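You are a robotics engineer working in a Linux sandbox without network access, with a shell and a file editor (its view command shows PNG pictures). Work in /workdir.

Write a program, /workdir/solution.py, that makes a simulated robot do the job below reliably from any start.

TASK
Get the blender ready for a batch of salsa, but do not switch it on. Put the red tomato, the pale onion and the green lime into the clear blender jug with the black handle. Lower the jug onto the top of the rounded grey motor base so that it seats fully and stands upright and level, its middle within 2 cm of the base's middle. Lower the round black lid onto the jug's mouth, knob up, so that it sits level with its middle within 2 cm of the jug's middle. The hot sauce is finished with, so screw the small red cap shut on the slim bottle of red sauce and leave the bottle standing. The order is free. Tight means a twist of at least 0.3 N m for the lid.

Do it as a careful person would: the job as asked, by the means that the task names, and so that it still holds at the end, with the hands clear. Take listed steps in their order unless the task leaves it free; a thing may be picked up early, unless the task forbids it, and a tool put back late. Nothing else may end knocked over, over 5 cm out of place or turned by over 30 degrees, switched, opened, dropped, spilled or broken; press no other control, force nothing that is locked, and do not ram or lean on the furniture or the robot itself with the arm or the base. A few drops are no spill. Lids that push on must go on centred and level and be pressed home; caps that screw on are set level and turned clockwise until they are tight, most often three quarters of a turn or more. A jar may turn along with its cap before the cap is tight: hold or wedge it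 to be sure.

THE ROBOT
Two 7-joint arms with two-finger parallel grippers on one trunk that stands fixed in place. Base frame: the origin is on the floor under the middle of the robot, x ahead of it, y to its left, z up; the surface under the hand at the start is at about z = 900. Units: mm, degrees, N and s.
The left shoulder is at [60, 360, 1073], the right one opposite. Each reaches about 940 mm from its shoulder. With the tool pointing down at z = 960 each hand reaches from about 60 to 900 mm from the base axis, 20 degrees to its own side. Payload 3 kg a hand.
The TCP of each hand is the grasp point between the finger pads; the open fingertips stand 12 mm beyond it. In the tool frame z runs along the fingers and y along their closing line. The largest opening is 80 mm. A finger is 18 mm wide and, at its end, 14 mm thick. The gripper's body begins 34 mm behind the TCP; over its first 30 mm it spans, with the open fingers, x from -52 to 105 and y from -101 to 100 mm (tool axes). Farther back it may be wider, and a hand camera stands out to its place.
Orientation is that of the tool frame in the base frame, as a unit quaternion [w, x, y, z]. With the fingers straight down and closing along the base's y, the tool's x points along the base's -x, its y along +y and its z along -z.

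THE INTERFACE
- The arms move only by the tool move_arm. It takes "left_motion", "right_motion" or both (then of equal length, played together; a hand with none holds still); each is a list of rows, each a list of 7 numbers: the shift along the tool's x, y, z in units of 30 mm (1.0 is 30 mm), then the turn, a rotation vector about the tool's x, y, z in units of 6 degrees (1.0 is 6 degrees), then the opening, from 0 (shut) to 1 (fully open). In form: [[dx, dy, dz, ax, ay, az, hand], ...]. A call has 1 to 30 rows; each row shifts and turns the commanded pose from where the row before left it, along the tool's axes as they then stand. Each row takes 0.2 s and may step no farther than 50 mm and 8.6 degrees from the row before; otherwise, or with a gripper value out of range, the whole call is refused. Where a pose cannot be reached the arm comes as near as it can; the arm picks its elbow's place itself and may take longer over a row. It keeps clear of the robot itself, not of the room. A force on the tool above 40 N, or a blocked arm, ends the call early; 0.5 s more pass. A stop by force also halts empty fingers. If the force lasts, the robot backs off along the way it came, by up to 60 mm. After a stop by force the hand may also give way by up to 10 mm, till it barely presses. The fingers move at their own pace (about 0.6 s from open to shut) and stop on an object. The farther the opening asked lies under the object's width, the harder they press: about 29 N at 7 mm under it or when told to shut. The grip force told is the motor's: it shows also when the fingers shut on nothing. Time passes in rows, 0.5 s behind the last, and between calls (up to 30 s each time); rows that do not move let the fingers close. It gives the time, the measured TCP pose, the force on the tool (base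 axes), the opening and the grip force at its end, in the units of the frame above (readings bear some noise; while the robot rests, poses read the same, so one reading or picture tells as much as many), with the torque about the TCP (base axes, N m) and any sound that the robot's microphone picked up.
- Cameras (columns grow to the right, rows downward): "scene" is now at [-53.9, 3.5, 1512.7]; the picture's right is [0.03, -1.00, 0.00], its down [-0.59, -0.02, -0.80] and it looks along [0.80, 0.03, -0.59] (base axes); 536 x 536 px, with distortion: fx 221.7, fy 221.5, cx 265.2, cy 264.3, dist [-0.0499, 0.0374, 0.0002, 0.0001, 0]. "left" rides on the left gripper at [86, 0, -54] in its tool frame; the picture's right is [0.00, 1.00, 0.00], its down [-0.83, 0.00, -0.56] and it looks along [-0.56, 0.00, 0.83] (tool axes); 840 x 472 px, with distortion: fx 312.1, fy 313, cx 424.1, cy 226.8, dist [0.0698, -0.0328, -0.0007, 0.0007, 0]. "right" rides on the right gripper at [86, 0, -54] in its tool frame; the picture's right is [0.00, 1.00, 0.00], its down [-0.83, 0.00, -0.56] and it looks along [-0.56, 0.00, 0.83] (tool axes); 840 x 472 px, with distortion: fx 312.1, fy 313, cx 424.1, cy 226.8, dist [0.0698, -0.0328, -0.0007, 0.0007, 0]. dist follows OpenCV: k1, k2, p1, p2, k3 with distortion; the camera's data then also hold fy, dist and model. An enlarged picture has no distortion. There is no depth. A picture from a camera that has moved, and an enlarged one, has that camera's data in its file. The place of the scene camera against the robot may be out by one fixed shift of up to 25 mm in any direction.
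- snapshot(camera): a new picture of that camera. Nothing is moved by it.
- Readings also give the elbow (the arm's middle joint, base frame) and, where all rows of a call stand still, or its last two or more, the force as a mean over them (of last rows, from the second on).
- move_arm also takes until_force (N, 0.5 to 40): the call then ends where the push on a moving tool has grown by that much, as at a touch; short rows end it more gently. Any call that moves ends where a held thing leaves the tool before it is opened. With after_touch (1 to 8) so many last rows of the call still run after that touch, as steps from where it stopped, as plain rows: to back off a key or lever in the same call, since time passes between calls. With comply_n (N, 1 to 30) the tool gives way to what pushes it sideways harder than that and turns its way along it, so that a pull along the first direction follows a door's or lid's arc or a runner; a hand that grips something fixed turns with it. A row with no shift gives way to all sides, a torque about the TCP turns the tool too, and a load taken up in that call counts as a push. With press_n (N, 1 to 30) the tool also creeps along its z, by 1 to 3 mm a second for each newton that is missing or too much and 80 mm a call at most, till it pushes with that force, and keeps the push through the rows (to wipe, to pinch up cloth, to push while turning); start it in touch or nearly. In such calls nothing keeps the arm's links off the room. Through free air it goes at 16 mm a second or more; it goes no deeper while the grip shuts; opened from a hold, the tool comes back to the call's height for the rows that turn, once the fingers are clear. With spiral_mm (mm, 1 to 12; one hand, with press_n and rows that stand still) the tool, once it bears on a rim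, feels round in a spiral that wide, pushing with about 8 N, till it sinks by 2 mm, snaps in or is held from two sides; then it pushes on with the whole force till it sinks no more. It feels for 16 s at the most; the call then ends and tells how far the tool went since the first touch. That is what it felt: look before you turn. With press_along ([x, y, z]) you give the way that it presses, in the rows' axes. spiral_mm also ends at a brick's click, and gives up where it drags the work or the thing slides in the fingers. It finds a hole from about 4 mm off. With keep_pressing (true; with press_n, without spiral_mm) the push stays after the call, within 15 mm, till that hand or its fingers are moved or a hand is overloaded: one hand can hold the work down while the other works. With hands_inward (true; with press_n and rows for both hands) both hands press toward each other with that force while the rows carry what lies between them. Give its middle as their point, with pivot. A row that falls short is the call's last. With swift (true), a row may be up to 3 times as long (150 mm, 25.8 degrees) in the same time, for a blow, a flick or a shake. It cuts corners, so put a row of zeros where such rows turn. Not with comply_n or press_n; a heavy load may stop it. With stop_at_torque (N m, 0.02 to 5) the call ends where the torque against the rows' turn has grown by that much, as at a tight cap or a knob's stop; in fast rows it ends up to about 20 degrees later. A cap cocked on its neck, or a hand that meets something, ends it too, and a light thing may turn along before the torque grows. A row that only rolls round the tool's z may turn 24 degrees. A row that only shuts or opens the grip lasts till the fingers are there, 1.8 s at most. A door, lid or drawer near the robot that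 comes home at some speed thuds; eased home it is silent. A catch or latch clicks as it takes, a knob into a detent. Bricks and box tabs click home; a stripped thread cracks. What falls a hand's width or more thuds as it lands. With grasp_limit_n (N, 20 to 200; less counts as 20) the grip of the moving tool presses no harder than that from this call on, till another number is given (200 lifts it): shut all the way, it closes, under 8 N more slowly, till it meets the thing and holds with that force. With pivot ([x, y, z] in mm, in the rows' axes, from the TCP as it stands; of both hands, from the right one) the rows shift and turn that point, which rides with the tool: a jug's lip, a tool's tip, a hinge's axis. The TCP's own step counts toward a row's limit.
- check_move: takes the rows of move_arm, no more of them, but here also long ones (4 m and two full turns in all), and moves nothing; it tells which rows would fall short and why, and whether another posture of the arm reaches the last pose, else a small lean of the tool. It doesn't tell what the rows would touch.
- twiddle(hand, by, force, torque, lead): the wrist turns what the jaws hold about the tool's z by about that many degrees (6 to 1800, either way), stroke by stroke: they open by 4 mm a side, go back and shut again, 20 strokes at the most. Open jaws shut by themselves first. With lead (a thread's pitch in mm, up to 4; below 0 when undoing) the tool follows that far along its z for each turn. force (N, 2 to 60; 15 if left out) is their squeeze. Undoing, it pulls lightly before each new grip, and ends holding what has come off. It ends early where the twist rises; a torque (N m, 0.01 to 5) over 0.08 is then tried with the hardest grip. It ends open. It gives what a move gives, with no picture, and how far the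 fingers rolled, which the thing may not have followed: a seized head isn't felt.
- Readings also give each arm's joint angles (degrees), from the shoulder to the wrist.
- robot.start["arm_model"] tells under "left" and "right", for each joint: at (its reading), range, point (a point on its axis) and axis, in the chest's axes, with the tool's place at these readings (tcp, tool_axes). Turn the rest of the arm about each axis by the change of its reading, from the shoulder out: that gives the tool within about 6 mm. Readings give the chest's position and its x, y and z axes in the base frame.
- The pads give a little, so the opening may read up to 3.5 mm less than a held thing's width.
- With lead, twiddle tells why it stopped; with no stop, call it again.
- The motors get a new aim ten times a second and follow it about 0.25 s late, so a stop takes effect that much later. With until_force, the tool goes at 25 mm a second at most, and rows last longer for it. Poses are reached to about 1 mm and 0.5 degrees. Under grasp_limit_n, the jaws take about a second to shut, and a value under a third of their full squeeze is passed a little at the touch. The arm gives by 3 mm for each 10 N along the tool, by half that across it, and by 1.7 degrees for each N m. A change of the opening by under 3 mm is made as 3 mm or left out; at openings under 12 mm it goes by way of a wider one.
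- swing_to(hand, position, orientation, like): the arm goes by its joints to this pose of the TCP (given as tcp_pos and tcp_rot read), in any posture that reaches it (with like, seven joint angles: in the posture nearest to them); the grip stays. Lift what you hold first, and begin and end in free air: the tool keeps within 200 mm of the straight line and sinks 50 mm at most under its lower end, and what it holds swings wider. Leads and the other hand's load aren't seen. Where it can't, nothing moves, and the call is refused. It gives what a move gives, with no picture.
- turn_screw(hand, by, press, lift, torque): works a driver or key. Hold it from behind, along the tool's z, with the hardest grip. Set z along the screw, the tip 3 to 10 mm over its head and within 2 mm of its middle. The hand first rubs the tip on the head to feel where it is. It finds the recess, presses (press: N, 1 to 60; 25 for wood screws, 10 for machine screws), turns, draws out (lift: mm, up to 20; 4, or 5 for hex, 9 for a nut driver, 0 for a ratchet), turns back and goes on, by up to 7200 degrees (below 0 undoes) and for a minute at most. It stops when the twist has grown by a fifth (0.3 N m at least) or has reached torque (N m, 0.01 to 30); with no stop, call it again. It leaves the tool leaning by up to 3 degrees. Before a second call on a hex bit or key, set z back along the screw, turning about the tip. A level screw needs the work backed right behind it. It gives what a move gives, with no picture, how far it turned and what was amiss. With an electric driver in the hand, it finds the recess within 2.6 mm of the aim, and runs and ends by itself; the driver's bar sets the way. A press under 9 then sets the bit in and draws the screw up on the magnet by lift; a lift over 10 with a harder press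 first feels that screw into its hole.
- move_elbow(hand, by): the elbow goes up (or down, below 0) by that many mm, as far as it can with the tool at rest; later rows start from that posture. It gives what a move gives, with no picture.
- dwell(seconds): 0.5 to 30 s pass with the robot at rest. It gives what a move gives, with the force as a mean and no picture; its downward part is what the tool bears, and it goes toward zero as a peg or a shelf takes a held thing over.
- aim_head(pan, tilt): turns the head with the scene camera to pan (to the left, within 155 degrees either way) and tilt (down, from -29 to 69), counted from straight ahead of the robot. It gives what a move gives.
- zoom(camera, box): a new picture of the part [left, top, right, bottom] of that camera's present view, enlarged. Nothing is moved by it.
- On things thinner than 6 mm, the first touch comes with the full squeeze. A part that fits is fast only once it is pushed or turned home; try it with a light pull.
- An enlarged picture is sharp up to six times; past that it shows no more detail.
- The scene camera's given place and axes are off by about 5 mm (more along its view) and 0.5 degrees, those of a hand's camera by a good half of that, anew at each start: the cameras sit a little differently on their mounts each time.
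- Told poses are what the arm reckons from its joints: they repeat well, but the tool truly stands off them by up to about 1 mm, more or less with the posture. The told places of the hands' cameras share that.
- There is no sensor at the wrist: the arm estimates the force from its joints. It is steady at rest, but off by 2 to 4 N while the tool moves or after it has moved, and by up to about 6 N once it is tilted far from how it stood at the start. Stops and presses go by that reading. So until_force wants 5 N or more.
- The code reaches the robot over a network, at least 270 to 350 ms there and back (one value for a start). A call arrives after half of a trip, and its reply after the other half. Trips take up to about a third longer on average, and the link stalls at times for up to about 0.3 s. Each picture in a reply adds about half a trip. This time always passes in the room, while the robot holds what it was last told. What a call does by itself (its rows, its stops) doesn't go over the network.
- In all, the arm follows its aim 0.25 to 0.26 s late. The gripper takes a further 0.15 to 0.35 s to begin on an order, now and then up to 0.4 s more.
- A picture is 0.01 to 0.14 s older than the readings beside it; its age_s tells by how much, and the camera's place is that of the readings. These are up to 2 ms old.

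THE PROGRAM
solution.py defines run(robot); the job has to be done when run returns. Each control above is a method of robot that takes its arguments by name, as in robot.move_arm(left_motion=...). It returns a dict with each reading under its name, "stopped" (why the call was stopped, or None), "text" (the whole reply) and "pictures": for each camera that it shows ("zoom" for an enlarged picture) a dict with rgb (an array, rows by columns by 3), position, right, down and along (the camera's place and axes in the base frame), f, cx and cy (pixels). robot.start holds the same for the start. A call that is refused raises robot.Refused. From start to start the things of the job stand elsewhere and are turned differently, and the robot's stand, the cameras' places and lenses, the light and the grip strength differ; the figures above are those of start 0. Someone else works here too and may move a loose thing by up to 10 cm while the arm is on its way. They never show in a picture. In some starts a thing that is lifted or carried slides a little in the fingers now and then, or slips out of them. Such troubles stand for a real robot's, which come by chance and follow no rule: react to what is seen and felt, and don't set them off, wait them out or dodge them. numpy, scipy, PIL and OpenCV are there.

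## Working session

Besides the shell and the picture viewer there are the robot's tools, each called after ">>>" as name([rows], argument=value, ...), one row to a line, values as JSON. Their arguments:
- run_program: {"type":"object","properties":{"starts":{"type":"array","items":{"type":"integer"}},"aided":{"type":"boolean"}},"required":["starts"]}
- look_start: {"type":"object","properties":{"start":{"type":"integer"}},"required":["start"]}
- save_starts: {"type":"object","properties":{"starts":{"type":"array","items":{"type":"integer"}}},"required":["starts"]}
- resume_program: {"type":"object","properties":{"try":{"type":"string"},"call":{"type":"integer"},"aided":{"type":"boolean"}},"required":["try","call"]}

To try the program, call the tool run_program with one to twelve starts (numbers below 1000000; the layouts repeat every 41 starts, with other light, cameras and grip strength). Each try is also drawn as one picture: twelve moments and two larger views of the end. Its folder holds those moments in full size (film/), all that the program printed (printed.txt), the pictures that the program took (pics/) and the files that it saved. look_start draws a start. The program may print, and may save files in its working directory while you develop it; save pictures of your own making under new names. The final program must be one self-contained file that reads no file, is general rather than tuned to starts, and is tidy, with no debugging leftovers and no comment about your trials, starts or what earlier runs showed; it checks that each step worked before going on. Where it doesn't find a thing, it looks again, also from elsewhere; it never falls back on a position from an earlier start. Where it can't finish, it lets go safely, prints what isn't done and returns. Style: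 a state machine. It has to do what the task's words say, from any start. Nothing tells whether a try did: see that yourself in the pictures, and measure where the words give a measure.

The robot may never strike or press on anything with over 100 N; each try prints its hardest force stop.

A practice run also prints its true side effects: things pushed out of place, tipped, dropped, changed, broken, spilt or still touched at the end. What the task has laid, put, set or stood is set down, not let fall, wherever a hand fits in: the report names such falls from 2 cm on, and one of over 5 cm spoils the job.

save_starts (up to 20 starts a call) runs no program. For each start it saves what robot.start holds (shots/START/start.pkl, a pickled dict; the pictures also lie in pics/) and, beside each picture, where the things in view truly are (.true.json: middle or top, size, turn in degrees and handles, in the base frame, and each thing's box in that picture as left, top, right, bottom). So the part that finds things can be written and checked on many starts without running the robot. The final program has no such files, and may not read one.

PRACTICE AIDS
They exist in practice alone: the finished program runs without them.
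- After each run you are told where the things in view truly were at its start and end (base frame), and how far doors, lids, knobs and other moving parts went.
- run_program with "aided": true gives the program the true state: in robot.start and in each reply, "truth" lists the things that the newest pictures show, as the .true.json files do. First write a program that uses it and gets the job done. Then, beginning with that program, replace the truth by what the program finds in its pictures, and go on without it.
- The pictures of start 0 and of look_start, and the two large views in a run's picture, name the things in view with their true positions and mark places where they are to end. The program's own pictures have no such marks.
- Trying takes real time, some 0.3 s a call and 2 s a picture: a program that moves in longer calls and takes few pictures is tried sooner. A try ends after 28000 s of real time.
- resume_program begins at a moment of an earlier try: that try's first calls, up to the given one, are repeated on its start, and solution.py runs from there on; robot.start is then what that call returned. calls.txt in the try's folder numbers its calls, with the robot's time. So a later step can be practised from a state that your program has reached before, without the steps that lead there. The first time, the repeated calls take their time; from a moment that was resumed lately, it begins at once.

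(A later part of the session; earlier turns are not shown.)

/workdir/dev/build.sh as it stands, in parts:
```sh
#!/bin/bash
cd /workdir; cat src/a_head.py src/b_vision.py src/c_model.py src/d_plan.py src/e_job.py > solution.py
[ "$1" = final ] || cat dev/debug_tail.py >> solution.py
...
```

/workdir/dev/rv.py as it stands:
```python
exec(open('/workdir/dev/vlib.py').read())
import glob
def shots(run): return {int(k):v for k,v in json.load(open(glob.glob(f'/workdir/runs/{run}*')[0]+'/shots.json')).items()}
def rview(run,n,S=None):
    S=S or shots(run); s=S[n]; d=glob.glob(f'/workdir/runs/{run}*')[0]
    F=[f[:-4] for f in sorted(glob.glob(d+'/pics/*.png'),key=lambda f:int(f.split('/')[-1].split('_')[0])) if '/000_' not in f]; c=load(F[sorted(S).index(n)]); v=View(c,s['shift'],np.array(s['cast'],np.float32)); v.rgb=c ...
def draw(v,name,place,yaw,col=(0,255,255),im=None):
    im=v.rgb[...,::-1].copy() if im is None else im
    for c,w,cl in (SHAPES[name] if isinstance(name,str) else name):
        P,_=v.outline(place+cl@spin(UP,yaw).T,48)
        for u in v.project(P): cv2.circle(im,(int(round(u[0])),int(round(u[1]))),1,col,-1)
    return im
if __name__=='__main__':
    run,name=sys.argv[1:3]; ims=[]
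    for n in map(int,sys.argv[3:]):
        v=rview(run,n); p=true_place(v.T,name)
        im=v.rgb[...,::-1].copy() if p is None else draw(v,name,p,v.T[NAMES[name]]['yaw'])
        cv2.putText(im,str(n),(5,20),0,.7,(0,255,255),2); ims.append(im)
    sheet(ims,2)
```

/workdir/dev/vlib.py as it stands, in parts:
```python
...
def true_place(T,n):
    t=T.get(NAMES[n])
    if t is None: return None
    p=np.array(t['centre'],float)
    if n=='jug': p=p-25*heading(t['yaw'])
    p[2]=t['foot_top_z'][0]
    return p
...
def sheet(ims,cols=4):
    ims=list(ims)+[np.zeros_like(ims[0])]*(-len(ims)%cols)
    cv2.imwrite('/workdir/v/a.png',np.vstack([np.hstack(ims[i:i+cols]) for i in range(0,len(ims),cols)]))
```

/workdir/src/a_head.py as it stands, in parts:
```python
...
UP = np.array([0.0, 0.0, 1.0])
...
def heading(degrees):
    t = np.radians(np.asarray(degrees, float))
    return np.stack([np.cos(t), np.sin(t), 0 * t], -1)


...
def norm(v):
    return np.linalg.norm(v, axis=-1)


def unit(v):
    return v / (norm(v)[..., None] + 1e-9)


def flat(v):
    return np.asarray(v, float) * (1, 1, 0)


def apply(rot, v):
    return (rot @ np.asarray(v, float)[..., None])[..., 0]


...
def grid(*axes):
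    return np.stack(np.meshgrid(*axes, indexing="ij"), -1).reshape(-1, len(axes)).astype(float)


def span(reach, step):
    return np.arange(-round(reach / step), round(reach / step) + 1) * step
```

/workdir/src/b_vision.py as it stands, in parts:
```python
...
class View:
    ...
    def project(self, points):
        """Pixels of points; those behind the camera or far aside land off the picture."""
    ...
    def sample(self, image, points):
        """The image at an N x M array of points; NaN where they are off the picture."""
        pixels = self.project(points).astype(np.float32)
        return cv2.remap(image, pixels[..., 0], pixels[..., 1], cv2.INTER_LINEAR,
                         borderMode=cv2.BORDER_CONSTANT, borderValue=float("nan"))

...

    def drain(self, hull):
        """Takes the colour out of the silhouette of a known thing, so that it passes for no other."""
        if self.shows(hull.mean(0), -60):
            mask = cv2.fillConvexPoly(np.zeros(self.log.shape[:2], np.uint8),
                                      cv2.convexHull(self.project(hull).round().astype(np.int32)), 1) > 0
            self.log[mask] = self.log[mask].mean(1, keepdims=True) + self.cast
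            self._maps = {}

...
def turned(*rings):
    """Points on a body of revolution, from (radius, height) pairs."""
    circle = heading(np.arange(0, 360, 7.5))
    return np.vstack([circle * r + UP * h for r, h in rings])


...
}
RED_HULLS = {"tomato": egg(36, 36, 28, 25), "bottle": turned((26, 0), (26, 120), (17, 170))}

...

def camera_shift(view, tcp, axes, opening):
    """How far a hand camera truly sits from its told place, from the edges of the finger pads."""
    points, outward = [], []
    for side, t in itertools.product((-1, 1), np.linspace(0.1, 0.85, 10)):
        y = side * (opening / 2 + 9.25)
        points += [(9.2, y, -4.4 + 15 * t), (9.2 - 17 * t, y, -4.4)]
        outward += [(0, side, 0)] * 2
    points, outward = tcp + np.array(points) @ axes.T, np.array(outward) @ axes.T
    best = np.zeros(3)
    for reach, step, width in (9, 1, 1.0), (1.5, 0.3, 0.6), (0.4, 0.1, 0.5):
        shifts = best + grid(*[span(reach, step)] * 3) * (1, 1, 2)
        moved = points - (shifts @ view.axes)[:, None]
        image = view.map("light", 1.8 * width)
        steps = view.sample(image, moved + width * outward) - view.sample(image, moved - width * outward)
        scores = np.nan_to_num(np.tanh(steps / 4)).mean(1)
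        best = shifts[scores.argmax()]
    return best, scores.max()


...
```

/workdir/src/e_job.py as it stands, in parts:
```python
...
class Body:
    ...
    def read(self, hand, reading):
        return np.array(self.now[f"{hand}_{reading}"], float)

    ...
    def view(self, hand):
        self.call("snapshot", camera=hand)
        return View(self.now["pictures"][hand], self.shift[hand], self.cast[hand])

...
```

```bash
cd /workdir; python3 - <<'E'
s=open('src/b_vision.py').read()
s=s.replace('''    def drain(self, hull):''','''    def alignment(self, curves, blur):
        """For closed curves (N x M points): how well edges of either sign run along each, and its share in view."""
        if ("edges", blur) not in self._maps:
            gy, gx = np.gradient(cv2.GaussianBlur(self.log.mean(2), (0, 0), 1))
            doubled = np.dstack([gy * gy - gx * gx, -2 * gx * gy]) / (gx * gx + gy * gy + 1.6e-5)[..., None]
            self._maps["edges", blur] = cv2.GaussianBlur(doubled, (0, 0), blur)
        pixels = self.project(curves)
        x, y = np.moveaxis(unit(np.roll(pixels, -1, 1) - np.roll(pixels, 1, 1)), -1, 0)
        edges = self.sample(self._maps["edges", blur], curves)
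        along = edges[..., 0] * (x * x - y * y) + edges[..., 1] * 2 * x * y
        return np.nan_to_num(along).mean(1), np.isfinite(along).mean(1)

    def drain(self, hull):''')
s=s.replace('''def camera_shift(''','''def jug_match(view, feet, tilts, blur, circles):
    """Score of the jug's circles at each of many feet and tilts."""
    fits = [view.alignment(feet[:, None] + turned(circle) @ tilts.swapaxes(1, 2), blur) for circle in circles]
    total, seen = np.sum(fits, 0)
    return total / np.maximum(seen, 0.5 * len(circles))


def standing_jug(view, foot, reach, filled):
    """Best foot of the upright jug near a guess, and the score there, from close by."""
    circles = JUG_CIRCLES[:2] if filled else JUG_CIRCLES
    for reach, step, blur in (reach, 1, 2), (1.2, 0.3, 1):
        feet = foot + grid(span(reach, step), span(reach, step), [0])
        scores = jug_match(view, feet, np.eye(3)[None], blur, circles)
        foot = feet[scores.argmax()]
    return foot, scores.max()


def hanging_jug(view, grip, foot):
    """Foot and tilt of the jug that hangs from the fingers at grip, and the score; foot is where it would hang straight."""
    best = np.zeros(5)
    stages = [(3, ([0], [0], np.arange(-30, 6, 3), span(13, 1), span(13, 1))),
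              (2, (span(4, 2), span(4, 2), span(3, 1.5), span(1.5, 0.5), span(1.5, 0.5))),
              (1, [span(0.8, 0.8)] * 3 + [span(0.5, 0.25)] * 2)]
    for blur, ranges in stages:
        tries = best + grid(*ranges)
        tilts = Rotation.from_rotvec(np.radians(tries[:, 3:]) @ np.eye(2, 3)).as_matrix()
        feet = grip + apply(tilts, foot - grip + tries[:, :3])
        scores = jug_match(view, feet, tilts, blur, JUG_CIRCLES)
        best = tries[scores.argmax()]
    return feet[scores.argmax()], tilts[scores.argmax()], scores.max()


def camera_shift(''')
s=s.replace('''RED_HULLS =''','''# Circles that show as thin edges on the clear jug, as (radius, height): its rim twice, the blade's hub, the collar.
JUG_CIRCLES = ((68.3, 205.3), (65, 205.3), (28.5, 28), (51, 31))
RED_HULLS =''')
open('src/b_vision.py','w').write(s)
E
cat > dev/j3.py <<'E'
exec(open('/workdir/dev/rv.py').read().split("if __name__")[0])
S=shots('017'); rng=np.random.default_rng(0)
for n in sorted(S):
    s=S[n]
    if 'blender jug' not in s['truth']: continue
    p=true_place(s['truth'],'jug')
    if norm(np.array(s['pos'])-p-200*UP)>230: continue
    v=rview('017',n,S); out=f'{n} {np.array(s["pos"])-p} '
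    for filled in (0,1):
        t0=time.time(); f,sc=standing_jug(v,p+flat(rng.uniform(-10,10,3)),14,filled)
        f2,sc2=standing_jug(v,p+50*heading(rng.uniform(0,360)),14,filled)
        out+=f'| {f-p} {sc:.2f} wrong {sc2:.2f} '
    print(out,f'{time.time()-t0:.2f}')
E
python3 dev/j3.py
```

```text
8 [-60.7 -35.1 270. ] | [ 0.  -0.9  0. ] 0.47 wrong 0.05 | [ 0.6 -0.4  0. ] 0.50 wrong 0.15  0.06
10 [-60.8 -27.  210.6] | [-0.1 -1.   0. ] 0.47 wrong 0.19 | [-4.2  1.4  0. ] 0.43 wrong 0.10  0.07
12 [-63.1 -23.8 181.4] | [-0.   0.8  0. ] 0.65 wrong 0.13 | [-3.4  1.8  0. ] 0.24 wrong 0.13  0.06
23 [-53.4 -43.4 269.9] | [ 0.3 -1.2  0. ] 0.58 wrong 0.12 | [-0.2  1.6  0. ] 0.51 wrong 0.11  0.05
25 [-45.5 -51.8 211.2] | [-0.3 -0.9  0. ] 0.47 wrong 0.15 | [-1.7  1.7  0. ] 0.43 wrong 0.16  0.05
36 [-57.5 -43.4 269.6] | [0.7 2.1 0. ] 0.40 wrong 0.10 | [0.8 2.1 0. ] 0.48 wrong 0.12  0.06
38 [-70.1 -27.8 212. ] | [0.3 1.7 0. ] 0.44 wrong 0.09 | [-1.1  3.4  0. ] 0.39 wrong 0.10  0.07
49 [-71.8 -23.2 270.2] | [0.6 1.6 0. ] 0.51 wrong 0.07 | [0.8 1.7 0. ] 0.48 wrong 0.07  0.07
58 [-59.1 -43.5 270.4] | [ 0.7 -0.3  0. ] 0.42 wrong 0.15 | [ 1.3 -0.2  0. ] 0.48 wrong 0.16  0.06
60 [-54.4 -35.8 209.3] | [-0.8  1.8  0. ] 0.38 wrong 0.07 | [-1.3 -1.1  0. ] 0.50 wrong 0.06  0.06
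62 [-59.6 -31.1 182.7] | [-0.1  0.6  0. ] 0.37 wrong 0.15 | [-1.  -2.6  0. ] 0.26 wrong 0.12  0.05
73 [-70.1  -1.9 270. ] | [-0.1 -1.1  0. ] 0.46 wrong 0.09 | [ 0.9 -0.7  0. ] 0.41 wrong 0.24  0.05
82 [-70.2  -1.7 269.7] | [-0.  -0.8  0. ] 0.46 wrong 0.11 | [ 0.6 -0.7  0. ] 0.43 wrong 0.22  0.05
104 [ -5.    0.6 267.7] | [-2.   1.1  0. ] 0.43 wrong 0.14 | [-2.1  1.3  0. ] 0.47 wrong 0.15  0.04
125 [-15.8  -1.  269.9] | [1.4 0.3 0. ] 0.36 wrong 0.17 | [-2.4  1.3  0. ] 0.34 wrong 0.18  0.05
146 [ -7.9   4.6 276.9] | [0.6 1.7 0. ] 0.31 wrong 0.12 | [0.5 1.5 0. ] 0.34 wrong 0.14  0.07
154 [-189.9   18.3  128.4] | [-12.8   8.4   0. ] 0.09 wrong 0.10 | [ -9. -14.   0.] 0.00 wrong 0.00  0.05
156 [-173.3   24.9   69.3] | [-0.6  0.2  0. ] 0.06 wrong 0.11 | [-14.1 -13.3   0. ] 0.00 wrong 0.00  0.06
161 [-167.5   27.8   62.5] | [-15.2  16.4   0. ] 0.09 wrong 0.02 | [-16.9  -8.6   0. ] 0.00 wrong 0.00  0.05
163 [-174.    28.1  271.4] | [-3.1  1.5  0. ] 0.36 wrong 0.12 | [-3.1  1.5  0. ] 0.30 wrong 0.04  0.07
165 [-55.4  19.1 271.7] | [0.6 2.6 0. ] 0.24 wrong 0.10 | [0.5 2.5 0. ] 0.41 wrong 0.18  0.05
167 [ -7.    4.6 271.6] | [18.3 10.2  0. ] 0.09 wrong 0.12 | [10.6 -9.   0. ] 0.11 wrong 0.08  0.07
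193 [-181.5   16.4  128.1] | [-0.6 -2.5  0. ] 0.19 wrong 0.08 | [ -8.  -20.3   0. ] 0.00 wrong 0.00  0.05
195 [-170.6   25.5   70.6] | [-1.7  1.9  0. ] 0.15 wrong 0.01 | [-14.  -13.6   0. ] 0.00 wrong 0.00  0.07
200 [-168.1   28.9   62. ] | [-1.5 -0.2  0. ] 0.12 wrong 0.06 | [-25.1  -9.7   0. ] 0.00 wrong 0.00  0.06
203 [-166.3   28.7  271.3] | [-10.6  -5.    0. ] 0.26 wrong 0.14 | [0.2 0.4 0. ] 0.36 wrong 0.09  0.07
205 [ -6.2   4.6 271.7] | [-0.7 13.5  0. ] 0.10 wrong 0.11 | [-10.   18.2   0. ] 0.18 wrong 0.18  0.08
219 [-13.4  -0.7 296. ] | [-0.5 11.6  0. ] 0.11 wrong 0.04 | [6.3 5.5 0. ] 0.11 wrong 0.21  0.06
```

```bash
cd /workdir; cat > dev/j4.py <<'E'
exec(open('/workdir/dev/rv.py').read().split("if __name__")[0])
S=shots('017'); ims=[]
for n in (104,125,146,165,167,219):
    v=rview('017',n,S); p=true_place(v.T,'jug'); im=np.clip(v.rgb[...,::-1]*1.5,0,255).astype(np.uint8)
    for c in JUG_CIRCLES:
        for u in v.project(p+turned(c)[::2]): cv2.circle(im,(int(round(u[0])),int(round(u[1]))),1,(0,255,255),-1)
    ims.append(im)
    print(n,[(k,v.T[k]['centre'],v.T[k]['tilt']) for k in ('onion','lime','tomato') if k in v.T])
sheet(ims,2)
E
python3 dev/j4.py
```

```text
104 [('onion', [678.0, 188.0, 969.0], 5), ('lime', [491.0, -109.0, 923.0], 0), ('tomato', [522.0, -209.0, 925.0], 0)]
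125 [('onion', [677.0, 189.0, 969.0], 5), ('lime', [626.0, 167.0, 989.0], 118), ('tomato', [522.0, -209.0, 925.0], 0)]
146 [('onion', [678.0, 187.0, 969.0], 8), ('lime', [628.0, 163.0, 989.0], 119), ('tomato', [650.0, 204.0, 1015.0], 62)]
165 [('onion', [678.0, 187.0, 969.0], 8), ('lime', [628.0, 163.0, 989.0], 119), ('tomato', [650.0, 204.0, 1015.0], 62)]
167 [('onion', [678.0, 187.0, 969.0], 8), ('lime', [628.0, 163.0, 989.0], 119), ('tomato', [650.0, 204.0, 1015.0], 62)]
219 [('onion', [678.0, 187.0, 969.0], 8), ('lime', [627.0, 163.0, 988.0], 118), ('tomato', [649.0, 204.0, 1015.0], 62)]
```

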